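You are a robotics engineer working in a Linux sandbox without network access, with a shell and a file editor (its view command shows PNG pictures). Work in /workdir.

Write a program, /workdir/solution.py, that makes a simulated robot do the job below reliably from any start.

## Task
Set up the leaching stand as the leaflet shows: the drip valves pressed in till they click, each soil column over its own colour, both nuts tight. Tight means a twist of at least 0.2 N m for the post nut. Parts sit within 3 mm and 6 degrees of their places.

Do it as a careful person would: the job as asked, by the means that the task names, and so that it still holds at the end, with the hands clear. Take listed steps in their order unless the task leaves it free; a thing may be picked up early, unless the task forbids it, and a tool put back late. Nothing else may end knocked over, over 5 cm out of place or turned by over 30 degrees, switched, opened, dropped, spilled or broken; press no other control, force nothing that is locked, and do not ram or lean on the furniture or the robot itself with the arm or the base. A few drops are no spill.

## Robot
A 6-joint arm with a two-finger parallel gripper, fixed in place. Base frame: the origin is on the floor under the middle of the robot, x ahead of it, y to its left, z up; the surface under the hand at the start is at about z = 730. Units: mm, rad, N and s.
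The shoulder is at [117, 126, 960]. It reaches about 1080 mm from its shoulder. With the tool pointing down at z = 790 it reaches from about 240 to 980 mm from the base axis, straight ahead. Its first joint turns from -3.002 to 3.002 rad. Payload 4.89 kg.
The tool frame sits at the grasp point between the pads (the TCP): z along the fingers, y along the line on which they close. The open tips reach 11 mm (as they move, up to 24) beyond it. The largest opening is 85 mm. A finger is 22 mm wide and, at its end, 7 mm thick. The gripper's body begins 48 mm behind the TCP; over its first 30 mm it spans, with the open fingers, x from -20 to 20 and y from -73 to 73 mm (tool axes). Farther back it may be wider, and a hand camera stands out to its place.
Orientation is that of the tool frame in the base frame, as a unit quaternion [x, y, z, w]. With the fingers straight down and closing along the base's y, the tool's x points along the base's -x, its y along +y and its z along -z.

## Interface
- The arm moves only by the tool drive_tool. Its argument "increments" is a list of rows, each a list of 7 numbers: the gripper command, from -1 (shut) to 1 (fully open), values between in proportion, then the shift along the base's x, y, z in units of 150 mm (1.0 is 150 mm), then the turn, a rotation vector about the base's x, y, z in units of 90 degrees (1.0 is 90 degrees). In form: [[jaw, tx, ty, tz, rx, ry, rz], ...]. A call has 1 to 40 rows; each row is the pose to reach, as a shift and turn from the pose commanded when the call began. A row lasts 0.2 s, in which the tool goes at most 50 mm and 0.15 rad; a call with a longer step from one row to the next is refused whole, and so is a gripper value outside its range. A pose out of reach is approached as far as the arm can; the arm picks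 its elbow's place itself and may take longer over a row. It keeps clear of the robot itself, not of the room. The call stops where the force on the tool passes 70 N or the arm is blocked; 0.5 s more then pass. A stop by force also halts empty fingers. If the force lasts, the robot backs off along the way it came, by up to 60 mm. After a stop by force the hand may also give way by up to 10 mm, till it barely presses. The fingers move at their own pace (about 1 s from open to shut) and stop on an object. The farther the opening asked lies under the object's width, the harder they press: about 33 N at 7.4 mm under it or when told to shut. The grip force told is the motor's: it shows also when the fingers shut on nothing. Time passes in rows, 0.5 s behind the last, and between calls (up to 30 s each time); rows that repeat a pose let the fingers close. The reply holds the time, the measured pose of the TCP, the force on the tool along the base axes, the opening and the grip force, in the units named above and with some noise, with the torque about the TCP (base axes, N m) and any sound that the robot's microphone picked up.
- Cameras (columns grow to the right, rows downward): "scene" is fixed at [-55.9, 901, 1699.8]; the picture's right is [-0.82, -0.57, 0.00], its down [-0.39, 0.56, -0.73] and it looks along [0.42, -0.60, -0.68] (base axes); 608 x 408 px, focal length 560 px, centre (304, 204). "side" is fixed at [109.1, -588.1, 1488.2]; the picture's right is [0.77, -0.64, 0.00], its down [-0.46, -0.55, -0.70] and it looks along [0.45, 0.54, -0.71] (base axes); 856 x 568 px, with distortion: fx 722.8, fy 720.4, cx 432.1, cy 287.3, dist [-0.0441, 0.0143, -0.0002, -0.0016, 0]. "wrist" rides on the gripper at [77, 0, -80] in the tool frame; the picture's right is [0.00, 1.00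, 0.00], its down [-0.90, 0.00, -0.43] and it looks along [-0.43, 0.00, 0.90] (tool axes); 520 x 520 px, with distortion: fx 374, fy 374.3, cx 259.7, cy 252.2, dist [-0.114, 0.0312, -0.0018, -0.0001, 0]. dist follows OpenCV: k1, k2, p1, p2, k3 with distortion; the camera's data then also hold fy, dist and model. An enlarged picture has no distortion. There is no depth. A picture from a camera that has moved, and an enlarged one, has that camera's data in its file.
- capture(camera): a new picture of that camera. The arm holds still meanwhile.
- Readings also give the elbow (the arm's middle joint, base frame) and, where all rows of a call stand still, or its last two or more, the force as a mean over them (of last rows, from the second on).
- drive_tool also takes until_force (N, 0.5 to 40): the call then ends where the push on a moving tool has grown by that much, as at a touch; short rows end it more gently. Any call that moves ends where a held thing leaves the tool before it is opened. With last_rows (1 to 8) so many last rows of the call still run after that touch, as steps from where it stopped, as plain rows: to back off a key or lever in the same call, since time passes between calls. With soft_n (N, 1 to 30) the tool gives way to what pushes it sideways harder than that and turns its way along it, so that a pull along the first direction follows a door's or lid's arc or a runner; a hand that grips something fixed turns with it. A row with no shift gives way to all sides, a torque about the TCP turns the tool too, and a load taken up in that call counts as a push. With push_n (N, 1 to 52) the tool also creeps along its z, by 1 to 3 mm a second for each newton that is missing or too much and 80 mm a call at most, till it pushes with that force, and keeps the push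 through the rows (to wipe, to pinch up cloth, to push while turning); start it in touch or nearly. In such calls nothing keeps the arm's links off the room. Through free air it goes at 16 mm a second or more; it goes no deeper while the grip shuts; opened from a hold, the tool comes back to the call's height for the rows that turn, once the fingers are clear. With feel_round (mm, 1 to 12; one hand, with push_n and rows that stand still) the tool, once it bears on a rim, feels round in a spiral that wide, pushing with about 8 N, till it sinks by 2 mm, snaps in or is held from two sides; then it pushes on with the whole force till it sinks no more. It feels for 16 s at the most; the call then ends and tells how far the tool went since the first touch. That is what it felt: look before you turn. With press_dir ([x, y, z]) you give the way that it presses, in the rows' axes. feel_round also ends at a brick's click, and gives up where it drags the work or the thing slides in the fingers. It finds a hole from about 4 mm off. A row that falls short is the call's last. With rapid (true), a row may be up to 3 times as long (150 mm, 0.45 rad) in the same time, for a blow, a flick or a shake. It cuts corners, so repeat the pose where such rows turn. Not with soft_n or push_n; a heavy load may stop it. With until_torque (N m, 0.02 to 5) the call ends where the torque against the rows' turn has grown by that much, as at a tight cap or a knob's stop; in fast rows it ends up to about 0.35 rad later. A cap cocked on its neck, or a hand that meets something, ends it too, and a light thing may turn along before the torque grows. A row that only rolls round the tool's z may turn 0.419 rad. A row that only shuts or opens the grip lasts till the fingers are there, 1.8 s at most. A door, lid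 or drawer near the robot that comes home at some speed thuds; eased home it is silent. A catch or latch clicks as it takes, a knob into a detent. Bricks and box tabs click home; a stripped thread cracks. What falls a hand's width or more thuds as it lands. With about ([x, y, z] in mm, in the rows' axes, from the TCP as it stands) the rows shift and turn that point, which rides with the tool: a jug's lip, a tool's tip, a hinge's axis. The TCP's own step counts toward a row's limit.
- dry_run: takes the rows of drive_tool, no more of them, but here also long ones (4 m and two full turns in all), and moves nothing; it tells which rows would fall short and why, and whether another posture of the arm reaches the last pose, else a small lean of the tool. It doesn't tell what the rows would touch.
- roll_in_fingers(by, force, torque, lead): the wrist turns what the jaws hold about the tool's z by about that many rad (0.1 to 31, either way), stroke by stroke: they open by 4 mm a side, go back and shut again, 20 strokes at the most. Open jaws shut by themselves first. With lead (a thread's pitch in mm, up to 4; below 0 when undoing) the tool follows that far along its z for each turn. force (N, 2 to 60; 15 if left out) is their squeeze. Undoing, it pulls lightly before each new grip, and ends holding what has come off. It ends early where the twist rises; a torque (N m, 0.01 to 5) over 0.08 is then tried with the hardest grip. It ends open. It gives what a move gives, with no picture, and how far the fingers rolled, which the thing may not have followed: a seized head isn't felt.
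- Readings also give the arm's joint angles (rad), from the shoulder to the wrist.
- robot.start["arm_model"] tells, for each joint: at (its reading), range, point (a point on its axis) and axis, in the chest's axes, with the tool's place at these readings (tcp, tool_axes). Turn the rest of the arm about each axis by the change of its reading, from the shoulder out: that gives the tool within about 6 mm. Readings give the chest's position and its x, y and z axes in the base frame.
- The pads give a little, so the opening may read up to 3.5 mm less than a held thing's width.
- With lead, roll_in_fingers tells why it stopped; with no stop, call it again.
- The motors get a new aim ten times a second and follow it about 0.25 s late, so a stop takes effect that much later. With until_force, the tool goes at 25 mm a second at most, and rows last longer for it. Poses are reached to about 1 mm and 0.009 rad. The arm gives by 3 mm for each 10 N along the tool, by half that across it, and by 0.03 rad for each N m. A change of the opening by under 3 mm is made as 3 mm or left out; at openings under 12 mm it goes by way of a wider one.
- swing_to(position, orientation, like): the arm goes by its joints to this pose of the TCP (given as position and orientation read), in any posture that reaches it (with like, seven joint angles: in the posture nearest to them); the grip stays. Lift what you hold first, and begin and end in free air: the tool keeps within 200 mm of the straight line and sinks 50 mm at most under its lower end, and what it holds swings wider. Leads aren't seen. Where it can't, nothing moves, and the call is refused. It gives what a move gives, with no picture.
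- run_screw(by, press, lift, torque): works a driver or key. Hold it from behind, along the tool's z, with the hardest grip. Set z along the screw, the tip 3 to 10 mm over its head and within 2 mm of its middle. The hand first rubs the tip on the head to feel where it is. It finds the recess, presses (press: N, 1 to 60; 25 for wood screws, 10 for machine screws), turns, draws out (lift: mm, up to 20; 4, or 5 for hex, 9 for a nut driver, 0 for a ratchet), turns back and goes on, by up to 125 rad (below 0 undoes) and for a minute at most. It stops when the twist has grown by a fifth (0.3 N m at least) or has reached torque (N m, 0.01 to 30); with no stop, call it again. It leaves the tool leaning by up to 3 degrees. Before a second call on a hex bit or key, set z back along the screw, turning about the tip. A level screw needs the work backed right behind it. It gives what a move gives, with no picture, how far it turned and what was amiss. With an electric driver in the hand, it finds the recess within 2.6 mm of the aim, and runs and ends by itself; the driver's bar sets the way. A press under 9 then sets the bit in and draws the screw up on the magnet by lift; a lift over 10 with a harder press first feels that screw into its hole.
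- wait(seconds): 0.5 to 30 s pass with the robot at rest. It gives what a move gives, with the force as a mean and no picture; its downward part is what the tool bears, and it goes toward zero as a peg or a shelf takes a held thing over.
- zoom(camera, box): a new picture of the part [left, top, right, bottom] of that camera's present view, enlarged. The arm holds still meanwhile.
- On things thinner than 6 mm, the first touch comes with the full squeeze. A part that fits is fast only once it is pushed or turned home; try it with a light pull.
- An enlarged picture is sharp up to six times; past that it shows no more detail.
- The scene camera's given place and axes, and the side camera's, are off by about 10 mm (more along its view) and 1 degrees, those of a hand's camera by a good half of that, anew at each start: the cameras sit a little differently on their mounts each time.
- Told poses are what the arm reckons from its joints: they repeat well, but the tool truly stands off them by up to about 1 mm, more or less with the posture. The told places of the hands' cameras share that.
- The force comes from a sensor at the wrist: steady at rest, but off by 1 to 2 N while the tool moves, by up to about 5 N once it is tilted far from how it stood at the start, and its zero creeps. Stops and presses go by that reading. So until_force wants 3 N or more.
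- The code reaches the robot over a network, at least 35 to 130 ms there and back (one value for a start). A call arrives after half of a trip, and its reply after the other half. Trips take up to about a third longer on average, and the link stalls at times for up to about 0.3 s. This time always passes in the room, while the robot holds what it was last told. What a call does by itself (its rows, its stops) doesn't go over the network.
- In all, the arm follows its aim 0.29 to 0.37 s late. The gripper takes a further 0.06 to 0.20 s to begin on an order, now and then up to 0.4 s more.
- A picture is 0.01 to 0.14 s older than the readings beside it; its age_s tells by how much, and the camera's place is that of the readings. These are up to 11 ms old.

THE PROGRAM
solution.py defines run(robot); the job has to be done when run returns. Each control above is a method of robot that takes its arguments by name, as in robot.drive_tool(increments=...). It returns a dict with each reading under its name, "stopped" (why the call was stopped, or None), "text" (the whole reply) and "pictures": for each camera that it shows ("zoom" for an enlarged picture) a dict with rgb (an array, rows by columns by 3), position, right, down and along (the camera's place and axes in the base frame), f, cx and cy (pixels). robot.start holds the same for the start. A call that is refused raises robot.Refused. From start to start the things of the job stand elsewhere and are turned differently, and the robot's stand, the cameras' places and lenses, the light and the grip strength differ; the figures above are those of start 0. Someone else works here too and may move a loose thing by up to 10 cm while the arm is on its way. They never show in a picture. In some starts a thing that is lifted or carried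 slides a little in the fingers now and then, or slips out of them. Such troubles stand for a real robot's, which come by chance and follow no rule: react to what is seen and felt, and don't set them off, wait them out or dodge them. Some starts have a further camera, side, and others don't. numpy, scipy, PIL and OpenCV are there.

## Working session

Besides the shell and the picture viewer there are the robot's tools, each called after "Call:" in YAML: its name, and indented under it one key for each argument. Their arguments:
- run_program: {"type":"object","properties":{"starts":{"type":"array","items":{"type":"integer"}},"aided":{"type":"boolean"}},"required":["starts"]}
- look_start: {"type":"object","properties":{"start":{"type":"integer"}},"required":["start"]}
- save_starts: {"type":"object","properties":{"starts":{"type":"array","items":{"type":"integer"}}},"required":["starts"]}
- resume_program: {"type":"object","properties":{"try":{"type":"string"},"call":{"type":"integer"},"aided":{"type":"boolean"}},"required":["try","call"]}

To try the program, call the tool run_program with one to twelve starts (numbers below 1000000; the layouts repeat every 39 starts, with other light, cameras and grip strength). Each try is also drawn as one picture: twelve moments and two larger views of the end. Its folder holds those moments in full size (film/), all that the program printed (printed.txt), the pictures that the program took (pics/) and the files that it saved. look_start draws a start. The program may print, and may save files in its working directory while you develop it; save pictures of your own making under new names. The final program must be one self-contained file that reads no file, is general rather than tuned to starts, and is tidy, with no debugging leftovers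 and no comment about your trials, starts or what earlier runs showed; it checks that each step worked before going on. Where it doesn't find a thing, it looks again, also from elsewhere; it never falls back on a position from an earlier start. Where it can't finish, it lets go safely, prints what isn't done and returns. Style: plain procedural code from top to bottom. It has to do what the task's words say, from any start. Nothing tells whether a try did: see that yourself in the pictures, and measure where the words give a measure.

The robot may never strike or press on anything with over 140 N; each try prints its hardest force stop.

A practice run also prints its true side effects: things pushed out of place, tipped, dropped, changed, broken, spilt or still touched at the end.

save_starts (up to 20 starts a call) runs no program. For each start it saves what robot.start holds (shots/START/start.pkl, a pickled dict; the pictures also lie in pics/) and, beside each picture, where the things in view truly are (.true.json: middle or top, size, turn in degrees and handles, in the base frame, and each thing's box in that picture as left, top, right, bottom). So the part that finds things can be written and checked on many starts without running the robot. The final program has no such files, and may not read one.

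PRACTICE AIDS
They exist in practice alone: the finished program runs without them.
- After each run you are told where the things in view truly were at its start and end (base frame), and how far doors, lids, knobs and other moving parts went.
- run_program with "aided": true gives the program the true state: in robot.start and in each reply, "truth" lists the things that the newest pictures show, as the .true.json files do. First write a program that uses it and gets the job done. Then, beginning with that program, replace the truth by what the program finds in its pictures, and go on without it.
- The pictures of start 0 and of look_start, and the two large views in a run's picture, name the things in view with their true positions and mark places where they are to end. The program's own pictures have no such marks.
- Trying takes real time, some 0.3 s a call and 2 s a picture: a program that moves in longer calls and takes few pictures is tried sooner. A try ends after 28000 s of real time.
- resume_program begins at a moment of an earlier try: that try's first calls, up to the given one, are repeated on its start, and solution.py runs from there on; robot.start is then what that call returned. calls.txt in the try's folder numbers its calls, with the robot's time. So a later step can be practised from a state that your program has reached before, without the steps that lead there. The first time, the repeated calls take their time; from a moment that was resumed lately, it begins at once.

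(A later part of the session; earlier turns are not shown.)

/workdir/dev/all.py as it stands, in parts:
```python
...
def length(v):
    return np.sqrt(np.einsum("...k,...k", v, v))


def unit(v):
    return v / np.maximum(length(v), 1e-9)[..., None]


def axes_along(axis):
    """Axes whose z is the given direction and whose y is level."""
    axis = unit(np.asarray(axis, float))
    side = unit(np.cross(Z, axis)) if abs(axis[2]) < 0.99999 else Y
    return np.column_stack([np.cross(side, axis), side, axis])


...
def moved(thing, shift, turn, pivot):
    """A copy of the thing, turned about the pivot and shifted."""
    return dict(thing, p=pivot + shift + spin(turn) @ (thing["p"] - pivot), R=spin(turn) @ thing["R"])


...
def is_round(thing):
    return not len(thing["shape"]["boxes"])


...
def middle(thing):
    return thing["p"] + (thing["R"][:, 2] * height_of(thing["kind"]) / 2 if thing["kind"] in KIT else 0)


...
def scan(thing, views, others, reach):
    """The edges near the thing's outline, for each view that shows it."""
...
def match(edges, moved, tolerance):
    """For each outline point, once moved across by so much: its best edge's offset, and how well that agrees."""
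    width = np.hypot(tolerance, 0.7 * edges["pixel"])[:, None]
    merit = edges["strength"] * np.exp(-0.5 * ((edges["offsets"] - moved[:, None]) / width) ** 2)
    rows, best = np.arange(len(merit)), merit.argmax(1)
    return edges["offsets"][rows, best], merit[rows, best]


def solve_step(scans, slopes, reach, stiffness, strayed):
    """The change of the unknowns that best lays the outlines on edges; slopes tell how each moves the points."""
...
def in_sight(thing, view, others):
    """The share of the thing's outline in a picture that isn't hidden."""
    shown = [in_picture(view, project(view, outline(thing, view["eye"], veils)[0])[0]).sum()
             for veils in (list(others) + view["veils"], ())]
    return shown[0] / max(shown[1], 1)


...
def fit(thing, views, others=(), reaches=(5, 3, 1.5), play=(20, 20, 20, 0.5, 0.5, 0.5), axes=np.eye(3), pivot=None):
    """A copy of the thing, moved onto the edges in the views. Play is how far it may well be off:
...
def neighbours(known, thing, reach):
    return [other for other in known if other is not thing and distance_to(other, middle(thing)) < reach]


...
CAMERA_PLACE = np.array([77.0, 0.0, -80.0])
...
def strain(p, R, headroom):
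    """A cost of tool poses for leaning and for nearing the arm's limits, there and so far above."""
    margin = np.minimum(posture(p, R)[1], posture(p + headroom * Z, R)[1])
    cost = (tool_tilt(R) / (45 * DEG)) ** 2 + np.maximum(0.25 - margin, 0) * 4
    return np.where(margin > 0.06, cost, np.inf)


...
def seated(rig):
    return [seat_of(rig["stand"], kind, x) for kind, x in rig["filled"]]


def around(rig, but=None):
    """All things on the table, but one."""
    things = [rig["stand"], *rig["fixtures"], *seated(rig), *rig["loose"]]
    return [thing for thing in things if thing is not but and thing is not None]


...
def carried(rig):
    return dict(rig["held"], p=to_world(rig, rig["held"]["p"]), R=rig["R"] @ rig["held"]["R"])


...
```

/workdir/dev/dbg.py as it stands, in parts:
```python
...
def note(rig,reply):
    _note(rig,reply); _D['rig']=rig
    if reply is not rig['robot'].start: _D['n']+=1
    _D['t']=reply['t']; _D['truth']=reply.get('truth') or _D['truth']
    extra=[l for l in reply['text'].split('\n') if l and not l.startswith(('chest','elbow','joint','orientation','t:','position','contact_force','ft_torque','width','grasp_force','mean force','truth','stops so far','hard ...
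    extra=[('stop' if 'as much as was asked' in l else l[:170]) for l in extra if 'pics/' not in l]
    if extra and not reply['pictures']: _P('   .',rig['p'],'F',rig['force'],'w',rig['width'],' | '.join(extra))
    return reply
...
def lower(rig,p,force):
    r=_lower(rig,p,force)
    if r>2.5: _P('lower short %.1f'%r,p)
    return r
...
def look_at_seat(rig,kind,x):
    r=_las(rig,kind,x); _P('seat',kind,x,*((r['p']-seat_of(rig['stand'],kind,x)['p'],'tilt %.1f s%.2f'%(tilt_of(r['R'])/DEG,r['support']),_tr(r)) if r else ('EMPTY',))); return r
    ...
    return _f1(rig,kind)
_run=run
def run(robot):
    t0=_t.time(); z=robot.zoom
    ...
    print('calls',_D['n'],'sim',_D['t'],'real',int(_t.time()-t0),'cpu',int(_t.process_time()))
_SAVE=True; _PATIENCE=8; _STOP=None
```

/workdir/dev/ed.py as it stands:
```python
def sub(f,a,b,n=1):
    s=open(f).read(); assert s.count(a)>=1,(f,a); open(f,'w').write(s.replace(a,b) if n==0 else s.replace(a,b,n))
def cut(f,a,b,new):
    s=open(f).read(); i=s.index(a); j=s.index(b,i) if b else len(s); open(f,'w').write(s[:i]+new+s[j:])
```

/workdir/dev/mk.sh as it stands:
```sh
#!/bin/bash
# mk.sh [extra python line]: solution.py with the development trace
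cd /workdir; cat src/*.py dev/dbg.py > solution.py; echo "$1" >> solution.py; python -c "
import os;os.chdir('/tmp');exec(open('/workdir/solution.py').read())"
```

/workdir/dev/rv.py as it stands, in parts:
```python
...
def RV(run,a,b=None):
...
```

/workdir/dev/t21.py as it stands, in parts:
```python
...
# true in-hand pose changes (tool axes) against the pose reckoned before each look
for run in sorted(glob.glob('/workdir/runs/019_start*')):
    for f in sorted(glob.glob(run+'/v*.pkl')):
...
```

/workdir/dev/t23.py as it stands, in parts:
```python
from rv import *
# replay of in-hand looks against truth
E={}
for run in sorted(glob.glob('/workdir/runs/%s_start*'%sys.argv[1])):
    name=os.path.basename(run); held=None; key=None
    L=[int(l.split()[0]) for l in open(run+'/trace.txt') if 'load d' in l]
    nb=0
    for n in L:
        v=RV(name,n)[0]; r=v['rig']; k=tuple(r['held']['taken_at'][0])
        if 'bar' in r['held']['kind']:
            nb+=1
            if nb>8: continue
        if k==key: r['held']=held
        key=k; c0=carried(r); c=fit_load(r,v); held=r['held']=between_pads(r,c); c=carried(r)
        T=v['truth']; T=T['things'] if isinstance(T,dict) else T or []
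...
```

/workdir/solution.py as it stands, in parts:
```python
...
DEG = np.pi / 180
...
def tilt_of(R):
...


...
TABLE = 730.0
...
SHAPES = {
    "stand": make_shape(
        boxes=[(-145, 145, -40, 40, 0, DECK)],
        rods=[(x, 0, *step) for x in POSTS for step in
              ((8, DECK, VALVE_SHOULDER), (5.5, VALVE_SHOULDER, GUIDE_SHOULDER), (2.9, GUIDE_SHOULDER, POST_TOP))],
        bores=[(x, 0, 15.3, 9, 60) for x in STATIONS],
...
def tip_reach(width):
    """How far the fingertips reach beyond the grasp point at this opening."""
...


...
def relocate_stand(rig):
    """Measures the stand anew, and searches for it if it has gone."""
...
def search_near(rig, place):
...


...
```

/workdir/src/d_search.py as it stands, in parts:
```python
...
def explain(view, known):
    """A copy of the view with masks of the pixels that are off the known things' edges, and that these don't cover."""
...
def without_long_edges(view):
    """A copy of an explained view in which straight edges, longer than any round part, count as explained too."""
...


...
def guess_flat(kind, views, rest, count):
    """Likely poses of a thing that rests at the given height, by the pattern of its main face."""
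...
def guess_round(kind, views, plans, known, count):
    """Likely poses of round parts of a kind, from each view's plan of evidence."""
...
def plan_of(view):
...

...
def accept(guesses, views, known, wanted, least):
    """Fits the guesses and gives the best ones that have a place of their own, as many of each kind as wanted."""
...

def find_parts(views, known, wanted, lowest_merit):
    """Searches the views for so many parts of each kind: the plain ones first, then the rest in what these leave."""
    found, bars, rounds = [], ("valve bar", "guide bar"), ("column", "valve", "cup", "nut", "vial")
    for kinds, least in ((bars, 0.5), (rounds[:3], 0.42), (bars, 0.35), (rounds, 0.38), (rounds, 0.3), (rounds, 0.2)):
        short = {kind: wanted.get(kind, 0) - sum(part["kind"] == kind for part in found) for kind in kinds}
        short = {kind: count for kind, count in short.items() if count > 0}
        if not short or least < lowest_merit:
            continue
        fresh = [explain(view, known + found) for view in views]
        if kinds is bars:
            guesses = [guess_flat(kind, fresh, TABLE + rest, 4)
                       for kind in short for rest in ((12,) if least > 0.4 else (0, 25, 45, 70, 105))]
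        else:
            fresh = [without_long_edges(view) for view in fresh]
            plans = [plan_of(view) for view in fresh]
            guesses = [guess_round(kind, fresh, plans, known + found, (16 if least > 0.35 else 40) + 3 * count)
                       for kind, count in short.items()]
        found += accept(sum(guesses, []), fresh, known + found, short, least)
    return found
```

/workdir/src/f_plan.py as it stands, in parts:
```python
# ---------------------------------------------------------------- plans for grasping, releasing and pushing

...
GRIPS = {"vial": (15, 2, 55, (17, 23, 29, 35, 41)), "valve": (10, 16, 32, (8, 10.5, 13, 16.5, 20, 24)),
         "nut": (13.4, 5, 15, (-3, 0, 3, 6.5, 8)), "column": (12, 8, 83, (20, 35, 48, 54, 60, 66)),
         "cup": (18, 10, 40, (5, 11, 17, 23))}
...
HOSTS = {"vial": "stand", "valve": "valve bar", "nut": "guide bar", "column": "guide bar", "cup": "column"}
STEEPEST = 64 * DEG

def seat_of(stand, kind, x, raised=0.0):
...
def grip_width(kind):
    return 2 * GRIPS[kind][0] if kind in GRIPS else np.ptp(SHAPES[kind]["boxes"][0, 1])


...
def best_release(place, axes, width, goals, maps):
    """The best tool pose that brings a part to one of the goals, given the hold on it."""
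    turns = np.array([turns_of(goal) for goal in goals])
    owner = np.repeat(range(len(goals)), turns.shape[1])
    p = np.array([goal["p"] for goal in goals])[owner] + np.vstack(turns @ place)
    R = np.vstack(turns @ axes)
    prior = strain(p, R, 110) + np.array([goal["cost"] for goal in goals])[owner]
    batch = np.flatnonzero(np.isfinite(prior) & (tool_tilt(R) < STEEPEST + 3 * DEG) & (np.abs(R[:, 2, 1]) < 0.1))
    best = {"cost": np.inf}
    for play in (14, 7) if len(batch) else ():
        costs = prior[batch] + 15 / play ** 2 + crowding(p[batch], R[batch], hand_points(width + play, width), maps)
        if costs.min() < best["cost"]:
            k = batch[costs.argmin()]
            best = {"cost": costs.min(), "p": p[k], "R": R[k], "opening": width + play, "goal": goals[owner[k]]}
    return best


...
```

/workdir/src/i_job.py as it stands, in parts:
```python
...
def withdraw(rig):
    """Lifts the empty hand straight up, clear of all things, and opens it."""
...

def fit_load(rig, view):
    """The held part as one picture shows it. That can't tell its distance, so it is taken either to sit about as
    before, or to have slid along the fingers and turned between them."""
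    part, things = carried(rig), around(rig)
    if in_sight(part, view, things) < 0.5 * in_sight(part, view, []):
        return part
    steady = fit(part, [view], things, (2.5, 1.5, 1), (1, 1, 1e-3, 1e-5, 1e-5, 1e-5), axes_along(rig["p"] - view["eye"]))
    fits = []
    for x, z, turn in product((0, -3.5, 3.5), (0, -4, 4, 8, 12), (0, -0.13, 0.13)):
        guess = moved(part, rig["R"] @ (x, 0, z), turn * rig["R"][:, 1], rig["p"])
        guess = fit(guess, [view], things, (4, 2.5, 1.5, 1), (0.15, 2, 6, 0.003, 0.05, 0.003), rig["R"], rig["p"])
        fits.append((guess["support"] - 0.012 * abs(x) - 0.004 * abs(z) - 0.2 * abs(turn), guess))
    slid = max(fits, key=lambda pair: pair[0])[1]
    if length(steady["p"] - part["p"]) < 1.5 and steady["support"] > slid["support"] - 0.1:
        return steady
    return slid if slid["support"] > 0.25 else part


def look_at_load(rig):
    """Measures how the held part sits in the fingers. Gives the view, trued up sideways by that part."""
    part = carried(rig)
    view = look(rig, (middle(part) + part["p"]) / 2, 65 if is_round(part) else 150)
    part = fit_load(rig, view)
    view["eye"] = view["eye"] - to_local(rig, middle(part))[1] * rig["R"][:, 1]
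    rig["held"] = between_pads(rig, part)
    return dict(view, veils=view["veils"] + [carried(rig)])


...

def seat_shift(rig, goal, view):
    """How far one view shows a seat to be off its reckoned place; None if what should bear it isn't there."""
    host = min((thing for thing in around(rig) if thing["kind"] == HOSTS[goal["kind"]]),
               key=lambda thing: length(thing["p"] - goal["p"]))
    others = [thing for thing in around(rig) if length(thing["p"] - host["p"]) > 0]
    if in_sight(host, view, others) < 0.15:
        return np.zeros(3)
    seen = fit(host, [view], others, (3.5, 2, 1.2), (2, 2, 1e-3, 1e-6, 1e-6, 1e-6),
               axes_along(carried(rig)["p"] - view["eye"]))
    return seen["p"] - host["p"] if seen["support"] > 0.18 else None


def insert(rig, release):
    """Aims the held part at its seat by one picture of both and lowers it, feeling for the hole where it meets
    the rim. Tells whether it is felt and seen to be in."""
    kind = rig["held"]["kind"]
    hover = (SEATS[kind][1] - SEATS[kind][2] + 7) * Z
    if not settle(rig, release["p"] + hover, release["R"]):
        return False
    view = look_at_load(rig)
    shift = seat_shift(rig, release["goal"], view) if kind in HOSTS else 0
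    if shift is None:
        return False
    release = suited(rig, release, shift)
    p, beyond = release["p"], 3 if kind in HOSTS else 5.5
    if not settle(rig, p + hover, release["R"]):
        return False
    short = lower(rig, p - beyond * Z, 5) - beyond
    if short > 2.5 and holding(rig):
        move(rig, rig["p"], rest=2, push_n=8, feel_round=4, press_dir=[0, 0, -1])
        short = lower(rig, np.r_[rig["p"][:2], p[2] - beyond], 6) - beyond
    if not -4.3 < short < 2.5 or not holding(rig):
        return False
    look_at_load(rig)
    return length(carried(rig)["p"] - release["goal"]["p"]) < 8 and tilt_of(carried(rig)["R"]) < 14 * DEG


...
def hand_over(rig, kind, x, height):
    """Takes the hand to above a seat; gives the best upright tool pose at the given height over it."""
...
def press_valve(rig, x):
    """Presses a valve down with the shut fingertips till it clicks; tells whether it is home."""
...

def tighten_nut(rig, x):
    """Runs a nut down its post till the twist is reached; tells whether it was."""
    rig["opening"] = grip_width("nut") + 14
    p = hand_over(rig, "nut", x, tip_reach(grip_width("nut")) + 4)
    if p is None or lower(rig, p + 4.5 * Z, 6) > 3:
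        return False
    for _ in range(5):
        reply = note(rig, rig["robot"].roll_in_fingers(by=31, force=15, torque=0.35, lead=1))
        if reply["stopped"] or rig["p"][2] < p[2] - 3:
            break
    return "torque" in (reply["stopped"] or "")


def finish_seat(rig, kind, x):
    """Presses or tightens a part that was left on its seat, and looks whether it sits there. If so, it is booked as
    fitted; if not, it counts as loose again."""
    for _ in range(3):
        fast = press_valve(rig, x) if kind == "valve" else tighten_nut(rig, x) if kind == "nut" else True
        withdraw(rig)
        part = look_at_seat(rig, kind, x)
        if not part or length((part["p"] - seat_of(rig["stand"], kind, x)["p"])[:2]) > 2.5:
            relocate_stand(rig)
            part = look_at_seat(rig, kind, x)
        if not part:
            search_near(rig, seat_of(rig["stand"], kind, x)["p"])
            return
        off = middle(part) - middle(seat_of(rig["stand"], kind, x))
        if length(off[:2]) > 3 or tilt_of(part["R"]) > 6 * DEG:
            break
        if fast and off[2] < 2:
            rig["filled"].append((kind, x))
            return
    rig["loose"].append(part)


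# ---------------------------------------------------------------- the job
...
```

```bash
cd /workdir && cat > /tmp/e.py <<'E'
exec(open('/workdir/dev/ed.py').read())
J='/workdir/src/i_job.py'; F='/workdir/src/f_plan.py'
cut(J,'def seat_shift','def insert','''def seat_shift(rig, view):
    """How far one view shows the stand, with all on it, to be off its reckoned place; None if it isn't there."""
    things, axes = [rig["stand"], *seated(rig)], axes_along(carried(rig)["p"] - view["eye"])[:, :2]
    scans = [entry for thing in things for entry in scan(thing, [view], neighbours(things, thing, 300), 3)]
    shift = axes @ solve_step(scans, [edges["direction"] @ axes for _, edges in scans], 3, np.ones(2), np.zeros(2))
    agreed = sum(match(edges, edges["direction"] @ shift, 0.4)[1] @ edges["weight"] for _, edges in scans)
    shown = sum(edges["weight"].sum() for _, edges in scans)
    return np.zeros(3) if shown < 60 else shift if agreed > 0.25 * shown else None


''')
cut(F,'HOSTS =','STEEPEST =','')
sub(J,'seat_shift(rig, release["goal"], view) if kind in HOSTS else 0','seat_shift(rig, view) if kind in GRIPS else 0')
sub(J,'kind in HOSTS','kind in GRIPS')
E
python /tmp/e.py; cd dev; cat > t27.py <<'E'
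from rv import *
import inspect
src=open('/workdir/src/i_job.py').read(); s=src[src.index('def seat_shift'):src.index('def insert')]
exec(s.replace('def seat_shift','def ss').replace('return np.zeros(3) if','return shift,agreed/max(shown,1),shown #'))
E={}
for run in sorted(glob.glob('/workdir/runs/019_start*')):
    name=os.path.basename(run); L=open(run+'/trace.txt').read().split('\n')
    for a,b in zip(L,L[1:]):
        if 'insert  {' in a and 'load d' in b:
            v=RV(name,int(b.split()[0]))[0]; r=v['rig']; v['veils']=v['veils']+[carried(r)]
            sh,ag,n=ss(r,v); r['stand']['p']=r['stand']['p']+(9,7,0); bad=ss(r,v)[1]
            E.setdefault(r['held']['kind'],[]).append((length(sh),ag,n,bad))
for k,e in E.items(): print(k,len(e),np.percentile(e,[0,50,100],axis=0).T.round(2).tolist())
E
export OMP_NUM_THREADS=1; (python t27.py > /tmp/a.txt 2>&1 &  python t23.py 019 > /tmp/b.txt 2>&1; wait); cat /tmp/a.txt /tmp/b.txt
```

```text
vial 24 [[0.02, 0.33, 0.79], [0.5, 0.72, 0.86], [212.42, 254.36, 326.84], [0.07, 0.17, 0.42]]
valve bar 6 [[0.0, 0.0, 0.36], [0.0, 0.0, 0.85], [0.0, 0.0, 86.57], [0.0, 0.0, 0.09]]
valve 26 [[0.09, 0.37, 1.27], [0.48, 0.59, 0.89], [107.57, 348.17, 663.6], [0.13, 0.33, 0.51]]
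guide bar 3 [[0.0, 0.0, 0.0], [0.0, 0.0, 0.0], [0.0, 0.0, 0.0], [0.0, 0.0, 0.0]]
nut 5 [[0.21, 0.3, 1.09], [0.59, 0.7, 0.82], [104.25, 175.97, 404.37], [0.34, 0.46, 0.66]]
column 8 [[0.48, 0.64, 1.0], [0.56, 0.69, 0.74], [162.96, 319.42, 412.87], [0.2, 0.47, 0.55]]
cup 8 [[0.66, 0.88, 1.3], [0.51, 0.65, 0.69], [182.04, 296.41, 426.4], [0.26, 0.35, 0.48]]
019_start0 787 valve d [-1.4 -0.   0.3] rot 4.3 s0.60 err -
019_start1 285 vial d [-1.3  0.   4.1] rot 4.4 s0.71 err [ 0.4 -0.  -3.8]
019_start1 291 vial d [0. 0. 0.] rot 0.0 s0.67 err [ 0.4 -0.1 -4.3]
019_start1 297 vial d [-0.1  0.  -0.1] rot 0.0 s0.66 err [ 0.6 -0.4 -4. ]
019_start1 367 valve d [-0.9 -0.   1.5] rot 2.8 s0.65 err -
019_start1 433 valve d [-1.6 -0.   1.9] rot 3.0 s0.65 err -
019_start1 640 valve d [-0.2 -0.  -0.2] rot 0.0 s0.61 err [-1.3  0.8  1.3]
019_start1 696 guide bar d [ 0.  -0.   5.2] rot 0.0 s0.68 err [ 0.1 -0.5 -0.5]
019_start1 879 column d [-0.7  0.   2.1] rot 1.1 s0.63 err [ 0.6  0.5 -0.4]
019_start1 960 column d [-1.7  0.   3.3] rot 2.5 s0.70 err [ 2.3  0.1 -2.8]
019_start1 963 column d [-0.1  0.  -0.1] rot 0.0 s0.66 err [ 2.9  0.2 -2.7]
019_start1 965 column d [ 0.2 -0.   0.1] rot 0.0 s0.62 err [ 2.4  0.5 -3.2]
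019_start1 974 column d [-0.1  0.  -0.1] rot 0.0 s0.51 err [ 2.3  0.7 -3.1]
019_start1 1049 cup d [-3.9  0.   4.1] rot 1.4 s0.57 err [ 4.   0.3 -3.3]
019_start1 1054 cup d [-0.2 -0.  -0.2] rot 0.0 s0.58 err [ 3.5 -0.1 -3.4]
019_start1 1058 cup d [0.2 0.  0.1] rot 0.0 s0.56 err [ 3.  -0.1 -3.5]
019_start1 1128 cup d [-3.8  0.   3.8] rot 1.3 s0.59 err [ 3.1 -0.1 -3. ]
019_start1 1133 cup d [-0.1  0.  -0.1] rot 0.0 s0.60 err [ 3.3  0.2 -3.1]
019_start1 1139 cup d [-0.  0. -0.] rot 0.0 s0.59 err [ 3.2  0.4 -3.5]
019_start14 418 valve d [-4.8  0.   4.1] rot 3.8 s0.68 err -
019_start14 593 valve d [-5.7  0.   5.6] rot 5.8 s0.69 err -
019_start20 356 valve d [ 0.8 -0.   2.4] rot 10.8 s0.64 err [0.5 0.3 0.1]
019_start20 652 guide bar d [ 3.5 -0.  -0.6] rot 0.0 s0.73 err [-0.3  0.   0.4]
019_start6 412 valve d [-0.1 -0.  -0.2] rot 8.8 s0.60 err -
019_start6 538 valve d [-2.4  0.   2.4] rot 5.1 s0.63 err [ 1.2 -0.4 -2.3]
vial 74 [0.73 1.04 4.27]
valve bar 18 [0.61 1.22 1.65]
valve 19 [0.77 1.84 2.61]
guide bar 10 [0.44 0.66 0.68]
column 30 [0.9  3.66 4.01]
cup 24 [0.78 4.72 5.14]
```

```bash
cd /workdir && cat > /tmp/e.py <<'E'
exec(open('/workdir/dev/ed.py').read())
J='/workdir/src/i_job.py'; F='/workdir/src/f_plan.py'
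sub(J,'agreed > 0.25 * shown','agreed > 0.36 * shown')
cut(J,'def fit_load','def look_at_load','''def fit_load(rig, view):
    """The held part as one picture shows it. That can't tell the distance of a small part, which is therefore taken
    to have slid along the fingers, if at all."""
    part, things = carried(rig), around(rig)
    fits = [fit(moved(part, z * rig["R"][:, 2], turn * rig["R"][:, 1], rig["p"]), [view], things, (4, 2.5, 1.5, 1),
                (3, 2, 4, 0.003, 0.08, 0.003), rig["R"]) for z, turn in product((0, -4, 4, 8, 12), (0, -0.13, 0.13))]
    seen = max(fits, key=lambda thing: thing["support"] - 0.004 * length(thing["p"] - part["p"]))
    if seen["support"] < 0.25 or in_sight(part, view, things) < 0.5 * in_sight(part, view, []):
        return part
    sight = unit(middle(part) - view["eye"])
    across, shift = np.cross(rig["R"][:, 1], sight), middle(seen) - middle(part)
    slide = (shift @ across - np.clip(shift @ across, -0.8, 0.8)) / (rig["R"][:, 2] @ across) * rig["R"][:, 2]
    return dict(seen, p=seen["p"] + is_round(part) * ((slide - shift) @ sight) * sight)


''')
sub(F,'''prior = strain(p, R, 110) + np.array''','''prior = strain(p, R, 110) + 2 * (1 - R[:, 2] @ unit(CAMERA_PLACE)) ** 2 + np.array''')
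sub(F,'''given the hold on it."""''','''given the hold on it.
    The camera had best look down on the part."""''')
E
python /tmp/e.py; cd dev; export OMP_NUM_THREADS=1; (python t23.py 018 > /tmp/a.txt &  python t23.py 019 > /tmp/b.txt; wait); cat /tmp/a.txt /tmp/b.txt | cut -c3-
```

```text
8_start0 302 vial d [0.5 0.  0.4] rot 2.3 s0.53 err [-0.5 -0.  -0.3]
8_start1 252 vial d [-0.1 -0.  -0.1] rot 3.1 s0.59 err [ 1.1 -0.3 -0.5]
8_start1 606 vial d [ 0.6 -0.   6. ] rot 6.1 s0.59 err [-1.4  0.4  1.7]
8_start20 222 vial d [-0.1 -0.  -0.1] rot 0.5 s0.58 err [-1.2 -0.   1.4]
8_start20 250 vial d [ 0.2 -0.   0.2] rot 0.2 s0.59 err [-1.4  0.4  1.2]
8_start21 269 vial d [0.6 0.  2.4] rot 3.6 s0.74 err [ 0.2  0.6 -2.4]
8_start21 275 vial d [-0.6  0.  -1.3] rot 4.3 s0.71 err [ 0.4 -0.4 -1.3]
8_start21 376 valve bar d [ 0.7 -0.   5.2] rot 0.1 s0.88 err [ 0.3  0.1 -0. ]
8_start48 241 vial d [ 0.6 -0.   3.1] rot 4.4 s0.71 err [ 0.8 -0.5 -2.6]
8_start48 247 vial d [-0.6  0.  -1.6] rot 2.8 s0.72 err [ 1.8 -0.2 -0.9]
8_start48 253 vial d [-0.6 -0.  -0.4] rot 1.3 s0.69 err [ 2.  -0.9 -0.6]
al 217 [0.73 1.23 2.74]
lve bar 64 [0.6  0.96 1.23]
9_start0 372 valve d [-0.1 -0.  -0. ] rot 3.2 s0.59 err -
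9_start0 437 valve d [-0.4  0.  -0.3] rot 3.8 s0.54 err [ 0.3  0.3 -0. ]
9_start0 499 valve d [ 0.4 -0.   0.3] rot 2.6 s0.53 err -
9_start0 753 valve d [-0.2 -0.  -0.1] rot 3.4 s0.66 err -
9_start0 787 valve d [-0.3  0.  -0.2] rot 7.7 s0.61 err -
9_start0 885 nut d [ 0.3 -0.   0.2] rot 2.0 s0.55 err -
9_start0 939 nut d [ 0.4 -0.   0.3] rot 2.2 s0.65 err -
9_start0 951 nut d [-0. -0. -0.] rot 3.2 s0.63 err -
9_start0 1002 column d [ 0.7 -0.   1.4] rot 1.4 s0.50 err [ 0.6 -0.2 -1.3]
9_start0 1086 column d [0.7 0.  2.9] rot 2.3 s0.55 err [ 0.2 -0.1 -1.9]
9_start1 285 vial d [0.7 0.  2.6] rot 6.0 s0.70 err [-1.5 -0.  -2.3]
9_start1 291 vial d [0.6 0.  0.4] rot 0.6 s0.64 err [-2.1 -0.1 -3.1]
9_start1 297 vial d [-0.1 -0.  -0.1] rot 0.2 s0.63 err [-1.8 -0.4 -2.9]
9_start1 367 valve d [-0.1 -0.  -0.1] rot 2.5 s0.69 err -
9_start1 640 valve d [-0.1  0.  -0.1] rot 0.6 s0.65 err [-1.4  0.8  1.2]
9_start1 642 valve d [0.6 0.  0.4] rot 0.5 s0.64 err [-1.5  0.7  0.9]
9_start1 696 guide bar d [ 0.2 -0.   5.2] rot 0.1 s0.69 err [-0.1 -0.5 -0.5]
9_start1 882 column d [0.1 0.  0. ] rot 0.1 s0.68 err [-1.2  0.3  1.9]
9_start1 887 column d [ 0.4 -0.   0.2] rot 0.3 s0.66 err [-1.5 -0.   2.1]
9_start1 891 column d [ 0.7 -0.   0.6] rot 1.8 s0.55 err [-1.9 -0.6  0.6]
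9_start1 931 column d [ 0.7 -0.   2.3] rot 2.8 s0.58 err [-0.8  0.2 -2.2]
9_start1 960 column d [-0.  0. -0.] rot 2.3 s0.70 err [0.5 0.1 0.5]
9_start14 241 vial d [-0.7 -0.  -0.7] rot 2.3 s0.63 err [0.7 0.9 0.6]
9_start14 379 valve d [ 0.2 -0.   0.2] rot 2.2 s0.63 err -
9_start14 411 valve d [-0.2  0.  -0.2] rot 5.9 s0.68 err -
9_start14 593 valve d [-0.6  0.  -0.8] rot 6.1 s0.70 err -
9_start14 596 valve d [ 0.6 -0.   0.5] rot 5.6 s0.71 err -
9_start14 613 valve d [-0.6  0.  -0.7] rot 5.7 s0.68 err -
9_start14 617 valve d [ 0.6 -0.   1.1] rot 5.1 s0.73 err -
9_start16 638 column d [-0.7  0.  -1.7] rot 3.0 s0.66 err [ 0.9 -0.1  1. ]
9_start20 356 valve d [0.6 0.  2.2] rot 9.7 s0.64 err [0.4 0.3 0.2]
9_start20 481 valve d [-0.5  0.  -0.4] rot 2.2 s0.59 err -
9_start20 652 guide bar d [ 3.4 -0.  -0.5] rot 0.0 s0.74 err [-0.2  0.   0.3]
9_start6 371 valve d [-0.2 -0.  -0.2] rot 5.8 s0.63 err -
9_start6 388 valve d [0.6 0.  0.5] rot 5.5 s0.64 err -
9_start6 408 valve d [-0.6 -0.  -0.8] rot 9.5 s0.53 err -
9_start6 497 valve d [-0. -0. -0.] rot 3.1 s0.68 err [ 0.1  0.  -0.2]
9_start6 538 valve d [-0.4  0.  -0.4] rot 5.8 s0.66 err [-0.9 -0.4  0.5]
9_start6 614 valve d [ 0.3 -0.   0.3] rot 3.0 s0.61 err -
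al 74 [0.73 1.13 3.73]
lve bar 18 [0.53 0.78 1.2 ]
lve 19 [0.8  1.47 2.03]
ide bar 10 [0.42 0.69 0.72]
lumn 30 [0.95 2.06 2.53]
p 24 [0.75 1.05 1.17]
```

```bash
cd /workdir && cat > /tmp/e.py <<'E'
exec(open('/workdir/dev/ed.py').read())
J='/workdir/src/i_job.py'; F='/workdir/src/f_plan.py'
cut(J,'    fits = [fit(moved(part, z','    if seen["support"] < 0.25','''    fits = [fit(moved(part, z * rig["R"][:, 2], turn * rig["R"][:, 1], rig["p"]), [view], things, (4, 2.5, 1.5, 1),
                (3, 2, 4, 0.003, 0.001 + abs(turn), 0.003), rig["R"])
            for z, turn in product((0, -4, 4, 8, 12), (0, -0.04, 0.04, -0.14, 0.14))]
    seen = max(fits, key=lambda thing: thing["support"] - 0.004 * length(thing["p"] - part["p"])
               - 0.8 * length(thing["R"][:, 2] - part["R"][:, 2]))
''')
E
python /tmp/e.py; cd dev; export OMP_NUM_THREADS=1; (python t23.py 018 > /tmp/a.txt &  python t23.py 019 > /tmp/b.txt; wait); cat /tmp/a.txt /tmp/b.txt | cut -c3-
```

```text
8_start1 606 vial d [ 0.6 -0.   6. ] rot 6.1 s0.59 err [-1.4  0.4  1.7]
8_start20 222 vial d [-0.2 -0.  -0.1] rot 0.3 s0.58 err [-1.1 -0.   1.4]
8_start20 250 vial d [ 0.2 -0.   0.2] rot 0.0 s0.60 err [-1.4  0.4  1.2]
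8_start21 269 vial d [ 0.6 -0.   2.1] rot 2.1 s0.77 err [ 0.2  0.6 -2. ]
8_start21 275 vial d [0. 0. 0.] rot 0.0 s0.69 err [-0.2 -0.4 -2.4]
8_start21 285 vial d [ 0.6 -0.   0.6] rot 0.0 s0.69 err [-0.9  0.3 -2.6]
8_start21 376 valve bar d [ 0.7 -0.   5.2] rot 0.1 s0.88 err [0.2 0.1 0. ]
8_start48 241 vial d [0.6 0.  1.4] rot 2.0 s0.71 err [ 0.8 -0.5 -0.9]
al 217 [0.72 1.27 2.75]
lve bar 64 [0.61 0.9  1.22]
9_start0 372 valve d [-0.  0. -0.] rot 2.9 s0.59 err -
9_start0 439 valve d [-0.5  0.  -0.4] rot 3.8 s0.62 err [ 0.5 -0.5  0.1]
9_start0 499 valve d [0.4 0.  0.3] rot 2.5 s0.53 err -
9_start0 787 valve d [-0.6  0.  -0.4] rot 4.3 s0.61 err -
9_start0 896 nut d [ 0.2 -0.   0.2] rot 2.9 s0.56 err -
9_start0 1086 column d [ 0.7 -0.   2. ] rot 1.7 s0.55 err [ 0.2 -0.1 -0.9]
9_start1 370 valve d [-0.2  0.  -0.1] rot 2.5 s0.71 err -
9_start1 640 valve d [-0.2  0.  -0.1] rot 0.5 s0.65 err [-1.4  0.8  1.2]
9_start1 642 valve d [0.5 0.  0.4] rot 0.0 s0.64 err [-1.4  0.7  1. ]
9_start1 696 guide bar d [ 0.1 -0.   5.1] rot 0.0 s0.69 err [-0.  -0.5 -0.4]
9_start1 882 column d [0.1 0.  0. ] rot 0.1 s0.68 err [-1.2  0.3  1.9]
9_start1 887 column d [ 0.3 -0.   0.2] rot 0.0 s0.66 err [-1.4 -0.   2.1]
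9_start1 891 column d [0.7 0.  0.7] rot 2.0 s0.55 err [-1.8 -0.6  0.5]
9_start1 931 column d [ 0.7 -0.   2.2] rot 2.2 s0.58 err [-0.9  0.2 -2.1]
9_start14 418 valve d [-0.6 -0.  -0.8] rot 2.6 s0.67 err -
9_start20 356 valve d [-0.6  0.  -1.9] rot 0.0 s0.50 err [1.7 0.3 4.3]
9_start20 359 valve d [0.6 0.  2. ] rot 4.4 s0.59 err [0.5 0.2 2.7]
9_start20 361 valve d [ 0.6 -0.   1.4] rot 5.4 s0.68 err [ 0.5 -0.5  1.1]
9_start20 481 valve d [-0.5 -0.  -0.4] rot 2.3 s0.59 err -
9_start20 652 guide bar d [ 3.4  0.  -0.5] rot 0.0 s0.74 err [-0.2  0.   0.3]
9_start6 408 valve d [-0.6  0.  -1.4] rot 0.0 s0.44 err -
9_start6 412 valve d [ 0.2 -0.   0.2] rot 10.6 s0.62 err -
9_start6 497 valve d [-0. -0. -0.] rot 3.2 s0.68 err [ 0.1  0.  -0.2]
9_start6 538 valve d [-0.5  0.  -0.4] rot 6.4 s0.67 err [-0.9 -0.4  0.5]
al 74 [0.69 1.04 1.71]
lve bar 18 [0.51 0.77 1.2 ]
lve 19 [1.09 2.17 4.66]
ide bar 10 [0.42 0.7  0.71]
lumn 30 [0.93 2.01 2.53]
p 24 [0.71 1.05 1.18]
```

```bash
cd /workdir && cat > /tmp/e.py <<'E'
exec(open('/workdir/dev/ed.py').read())
J='/workdir/src/i_job.py'; F='/workdir/src/f_plan.py'; D='/workdir/src/d_search.py'
cut(D,'def find_parts','','''def find_bars(views, known, wanted, least):
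    views = [explain(view, known) for view in views]
    rests = (12,) if least > 0.4 else (0, 25, 45, 70, 105)
    guesses = [guess for kind in wanted for rest in rests for guess in guess_flat(kind, views, TABLE + rest, 4)]
    return accept(guesses, views, known, wanted, least)


def find_rounds(views, known, wanted, least):
    views = [without_long_edges(explain(view, known)) for view in views]
    plans, spare = [plan_of(view) for view in views], 16 if least > 0.35 else 40
    guesses = [guess for kind in wanted for guess in guess_round(kind, views, plans, known, spare + 3 * wanted[kind])]
    return accept(guesses, views, known, wanted, least)


def find_parts(views, known, wanted, lowest_merit):
    """Searches the views for so many parts of each kind: the plain ones first, then the rest in what these leave."""
    found, bars, rounds = [], ("valve bar", "guide bar"), ("column", "valve", "cup", "nut", "vial")
    for kinds, least in ((bars, 0.5), (rounds[:3], 0.42), (bars, 0.35), (rounds, 0.38), (rounds, 0.3), (rounds, 0.2)):
        short = {kind: wanted.get(kind, 0) - sum(part["kind"] == kind for part in found) for kind in kinds}
        short = {kind: count for kind, count in short.items() if count > 0}
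        if short and least >= lowest_merit:
            found += (find_bars if kinds is bars else find_rounds)(views, known + found, short, least)
    return found


''')
cut(J,'def tighten_nut','def finish_seat','''def tighten_nut(rig, x, restart):
    """Runs a nut down its post till the twist is reached, and tells whether it was. One that bound on its way is
    first backed off."""
    rig["opening"] = grip_width("nut") + 14
    p = hand_over(rig, "nut", x, tip_reach(grip_width("nut")) + 4)
    if p is None or lower(rig, p + 4.5 * Z, 6) > 3:
        return False
    if restart:
        note(rig, rig["robot"].roll_in_fingers(by=-9, force=30))
    for _ in range(5):
        reply = note(rig, rig["robot"].roll_in_fingers(by=31, force=15, torque=0.35, lead=1))
        if reply["stopped"] or rig["p"][2] < p[2] - 3:
            break
    return "torque" in (reply["stopped"] or "")


''')
cut(J,'def finish_seat','# ------','''def finish_seat(rig, kind, x):
    """Presses or tightens a part that was left on its seat, and looks whether it sits there. If so, it is booked as
    fitted; if not, it counts as loose again."""
    fast = False
    for _ in range(3):
        fast = press_valve(rig, x) if kind == "valve" else tighten_nut(rig, x, fast) if kind == "nut" else True
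        withdraw(rig)
        part = look_at_seat(rig, kind, x)
        if not part or length((part["p"] - seat_of(rig["stand"], kind, x)["p"])[:2]) > 2.5:
            relocate_stand(rig)
            part = look_at_seat(rig, kind, x)
        if not part:
            return search_near(rig, seat_of(rig["stand"], kind, x)["p"])
        off = middle(part) - middle(seat_of(rig["stand"], kind, x))
        if length(off[:2]) > 3 or tilt_of(part["R"]) > 6 * DEG or off[2] > 2 and kind not in ("valve", "nut"):
            return rig["loose"].append(part)
        if fast and off[2] < 2:
            return rig["filled"].append((kind, x))
    raise RuntimeError(f"a {kind} won't go home")


''')
G='/workdir/dev/dbg.py'
sub(G,'_run=run\n','''def _unstrip(o):
    if isinstance(o,dict):
        d={k:_unstrip(v) for k,v in o.items()}
        if d.get('kind') in SHAPES: d['shape']=SHAPES[d['kind']]
        return d
    return [_unstrip(v) for v in o] if isinstance(o,list) else o
_asm=assemble
def assemble(rig):
    global measure_stand,survey
    if _RESUME:
        import base64
        old=_unstrip(_pk.loads(base64.b64decode(_RESUME))); rig.update({k:old[k] for k in old if k not in('p','R','width','force')}); sv=survey
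        rig['robot'].start.setdefault('pictures',{})['wrist']=rig['robot'].capture(camera='wrist')['pictures']['wrist']
        measure_stand=lambda rig:None
        def survey(rig): globals()['survey']=sv
    _asm(rig)
_run=run
''')
sub(G,'_SAVE=True;','_SAVE=True; _RESUME=None;')
E
python /tmp/e.py; cat > dev/res.sh <<'E'
#!/bin/bash
# res.sh run_start call [extra]: solution.py that resumes from that saved state
/workdir/dev/mk.sh "_RESUME='$(base64 -w0 /workdir/runs/$1/rig$(printf %04d $2).pkl)'; $3"
E
chmod +x dev/res.sh; grep -n "" runs/019_start20/calls.txt | sed -n '781,786p' | cut -c1-120; dev/res.sh 019_start20 783 '_STOP="column"'
```

```text
781:781 1764.9 s drive_tool
782:782 1766.3 s drive_tool
783:783 1766.5 s zoom
784:784 1772.9 s drive_tool
785:785 1774.3 s drive_tool
786:786 1774.6 s zoom
```

Call:
resume_program:
  try: "019_start20"
  call: 783
  aided: true

```text
start 20: the program ran to its end; ended at 2197 s after 106 calls; force stops 0; side effects: none; picture: runs/020_start20/film.png
truly, at the start (base frame, mm): leaching stand middle [535.0, 86.0, 807.0], turned 47.0 degrees; collecting vial middle [547.0, 290.0, 765.0], turned -123.0 degrees; collecting vial middle [613.0, 366.0, 765.0], turned 164.0 degrees; collecting vial middle [488.0, 237.0, 744.0], turned -1.0 degrees; collecting vial middle [701.0, 313.0, 765.0], turned 106.0 degrees; valve bar middle [553.0, 423.0, 751.0], turned 1.0 degrees; guide bar middle [552.0, 493.0, 750.0], turned 1.0 degrees; red soil column middle [708.0, -88.0, 772.0], turned 44.0 degrees; reservoir cup middle [458.0, -231.0, 758.0], turned -152.0 degrees; yellow soil column middle [544.0, -217.0, 779.0], turned -82.0 degrees; reservoir cup middle [611.0, -151.0, 758.0], turned -138.0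 degrees; green soil column middle [674.0, -308.0, 779.0], turned 8.0 degrees; reservoir cup middle [412.0, -130.0, 758.0], turned -16.0 degrees; blue soil column middle [480.0, -101.0, 779.0], turned 108.0 degrees; reservoir cup middle [556.0, -291.0, 758.0], turned -164.0 degrees; drip valve middle [491.0, -373.0, 740.0], turned 71.0 degrees
truly, at the end (base frame, mm): leaching stand middle [534.0, 87.0, 807.0], turned 46.0 degrees; collecting vial middle [515.0, 66.0, 766.0], turned 73.0 degrees; collecting vial middle [477.0, 27.0, 766.0], turned -162.0 degrees; collecting vial middle [590.0, 147.0, 766.0], turned -58.0 degrees; collecting vial middle [553.0, 107.0, 766.0], turned -47.0 degrees; valve bar middle [534.0, 87.0, 808.0], turned 46.0 degrees; guide bar middle [533.0, 86.0, 870.0], turned 46.0 degrees; red soil column middle [708.0, -88.0, 772.0], turned 44.0 degrees; reservoir cup middle [458.0, -231.0, 758.0], turned -152.0 degrees; yellow soil column middle [544.0, -217.0, 779.0], turned -82.0 degrees; reservoir cup middle [611.0, -151.0, 758.0], turned -138.0 degrees; green soil column middle [674.0, -308.0, 779.0], turned 8.0 degrees; reservoir cup middle [412.0, -130.0, 758.0], turned -16.0 degrees; blue soil column middle [480.0, -101.0, 779.0], turned 108.0 degrees; reservoir cup middle [556.0, -291.0, 758.0], turned -164.0 degrees; drip valve middle [591.0, 147.0, 819.0], turned -78.0 degrees
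Stopped: dev stop. Not fitted: column, column, column, column, cup, cup, cup, cup.
calls 105 sim 2196.7 real 554 cpu 68
```

```bash
cd /workdir && wc -l src/*.py && ls runs | tail -20 && cat dev/mk.sh && cat dev/tr.sh && tail -30 runs/020_start20/trace.txt | cut -c1-200
```

```text
  100 src/a_shapes.py
  113 src/b_kit.py
  207 src/c_fit.py
  306 src/d_search.py
  137 src/e_reach.py
  192 src/f_plan.py
  124 src/g_move.py
  178 src/h_look.py
  336 src/i_job.py
 1693 total
018_start14
018_start16
018_start17
018_start20
018_start21
018_start22
018_start48
018_start6
018_start90
019_start0
019_start1
019_start14
019_start16
019_start17
019_start20
019_start21
019_start22
019_start6
019_start9
020_start20
#!/bin/bash
# mk.sh [extra python line]: solution.py with the development trace
cd /workdir; cat src/*.py dev/dbg.py > solution.py; echo "$1" >> solution.py; python -c "
import os;os.chdir('/tmp');exec(open('/workdir/solution.py').read())"
#!/bin/bash
# tr.sh run_start from to [grep -v pattern]: compact trace
awk -v a=$2 -v b=$3 '$1>=a && $1<=b' /workdir/runs/$1/trace.txt | grep -v -E "w [0-9.]+ stops so far: [0-9]+, the hardest at [0-9]+ N$" | sed -E "s/stops so far: [0-9]+, the hardest at [0-9]+ N//" | grep -v -E "${4:-XXXX}" | sed -E 's/^ *([0-9]+) +[0-9]+/\1/; s/confirm +<[^>]*(T->|>) \[[0-9]+\]/confirm/; s/(pick|make_room|shift_aside) +<([a-z ]+)\[[^>]*(T->|>)/\1 \2/; s/ +/ /g; s/\[ /[/g; s/ \]/]/g; s/-?0\.([] ])/0\1/g; s/([[ -])0\./\1./g; s/ T->/>/'
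  31  1863    confirm <nut [917.5 -84.3 738.6] ax[  -5    0 -100] m0.55 s0.73>
  31  1863    make_room  <nut [917.5 -84.3 738.6] ax[  -5    0 -100] m0.55 s0.73>
  31  1863      shift_aside  <nut [917.5 -84.3 738.6] ax[  -5    0 -100] m0.55 s0.73>
  31  1863        pick  <nut [917.5 -84.3 738.6] ax[  -5    0 -100] m0.55 s0.73> {c2.5 p[914.3 -99.5 754.2] tilt59 o44}
  39  1903        pick -> True
  39  1903        put_down 
  44  1931          load d [-0.5  0.  -0.5] rot -0.4 s0.67 
  50  1947             . [574.2 345.4 766.2] F [0.8 0.7 2.1] w 26.5 stop
  52  1950             . [574.3 345.4 766.1] F [0.8 0.9 1.8] w 26.5 stop
  52  1950          lower short 8.1 [574.1 345.2 758. ]
  54  1954      shift_aside -> True
  54  1954  fit_one  nut
  61  1963    confirm <nut [558.1 350.7 751.6] ax[-98  20   3] m0.57 s0.57>
  61  1963    pick  <nut [558.1 350.7 751.6] ax[-98  20   3] m0.57 s0.57> {c1.1 p[541.7 354.  766.3] tilt43 o44}
  70  1988    pick -> True
  74  1996    load d [0.4 0.  0.4] rot -2.6 s0.77 
  74  1996    insert  {c1.1 p[614.6 167.3 904.3] tilt47 o40}
  79  2004      load d [-0.3  0.  -0.2] rot -0.0 s0.76 
  82  2009         . [614.9 167.9 905. ] F [ 0.6  2.3 -0.8] w 26.5 stop
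  84  2012         . [614.9 167.9 905. ] F [0.1 2.4 0.1] w 26.5 stop
  84  2012      lower short 3.7 [614.8 167.6 901.3]
  85  2012      load d [0.1 0.  0.1] rot 0.0 s0.76 
  85  2012    insert -> True
  87  2016    finish_seat  nut 130.0
  87  2016      tighten_nut  130.0 False
  93  2097           . [623.5 180.6 904.2] F [0.1 0.1 0.7] w 40.5 fingers rolled: 19.199 | strokes: 7
  94  2160           . [623.1 180.  902.2] F [-0.1  0.7  0.7] w 39.1 fingers rolled: 15.708 | strokes: 6
  95  2182           . [622.9 180.2 902.6] F [0.2 0.6 0.6] w 39.1 fingers rolled: 0.14 | strokes: 2 | stopped: the twist at the wrist rose to the torque asked for
  95  2182      tighten_nut -> True
 103  2192      seat nut 130.0 [-0.3  0.7  0.4] tilt 0.9 s0.70 
```

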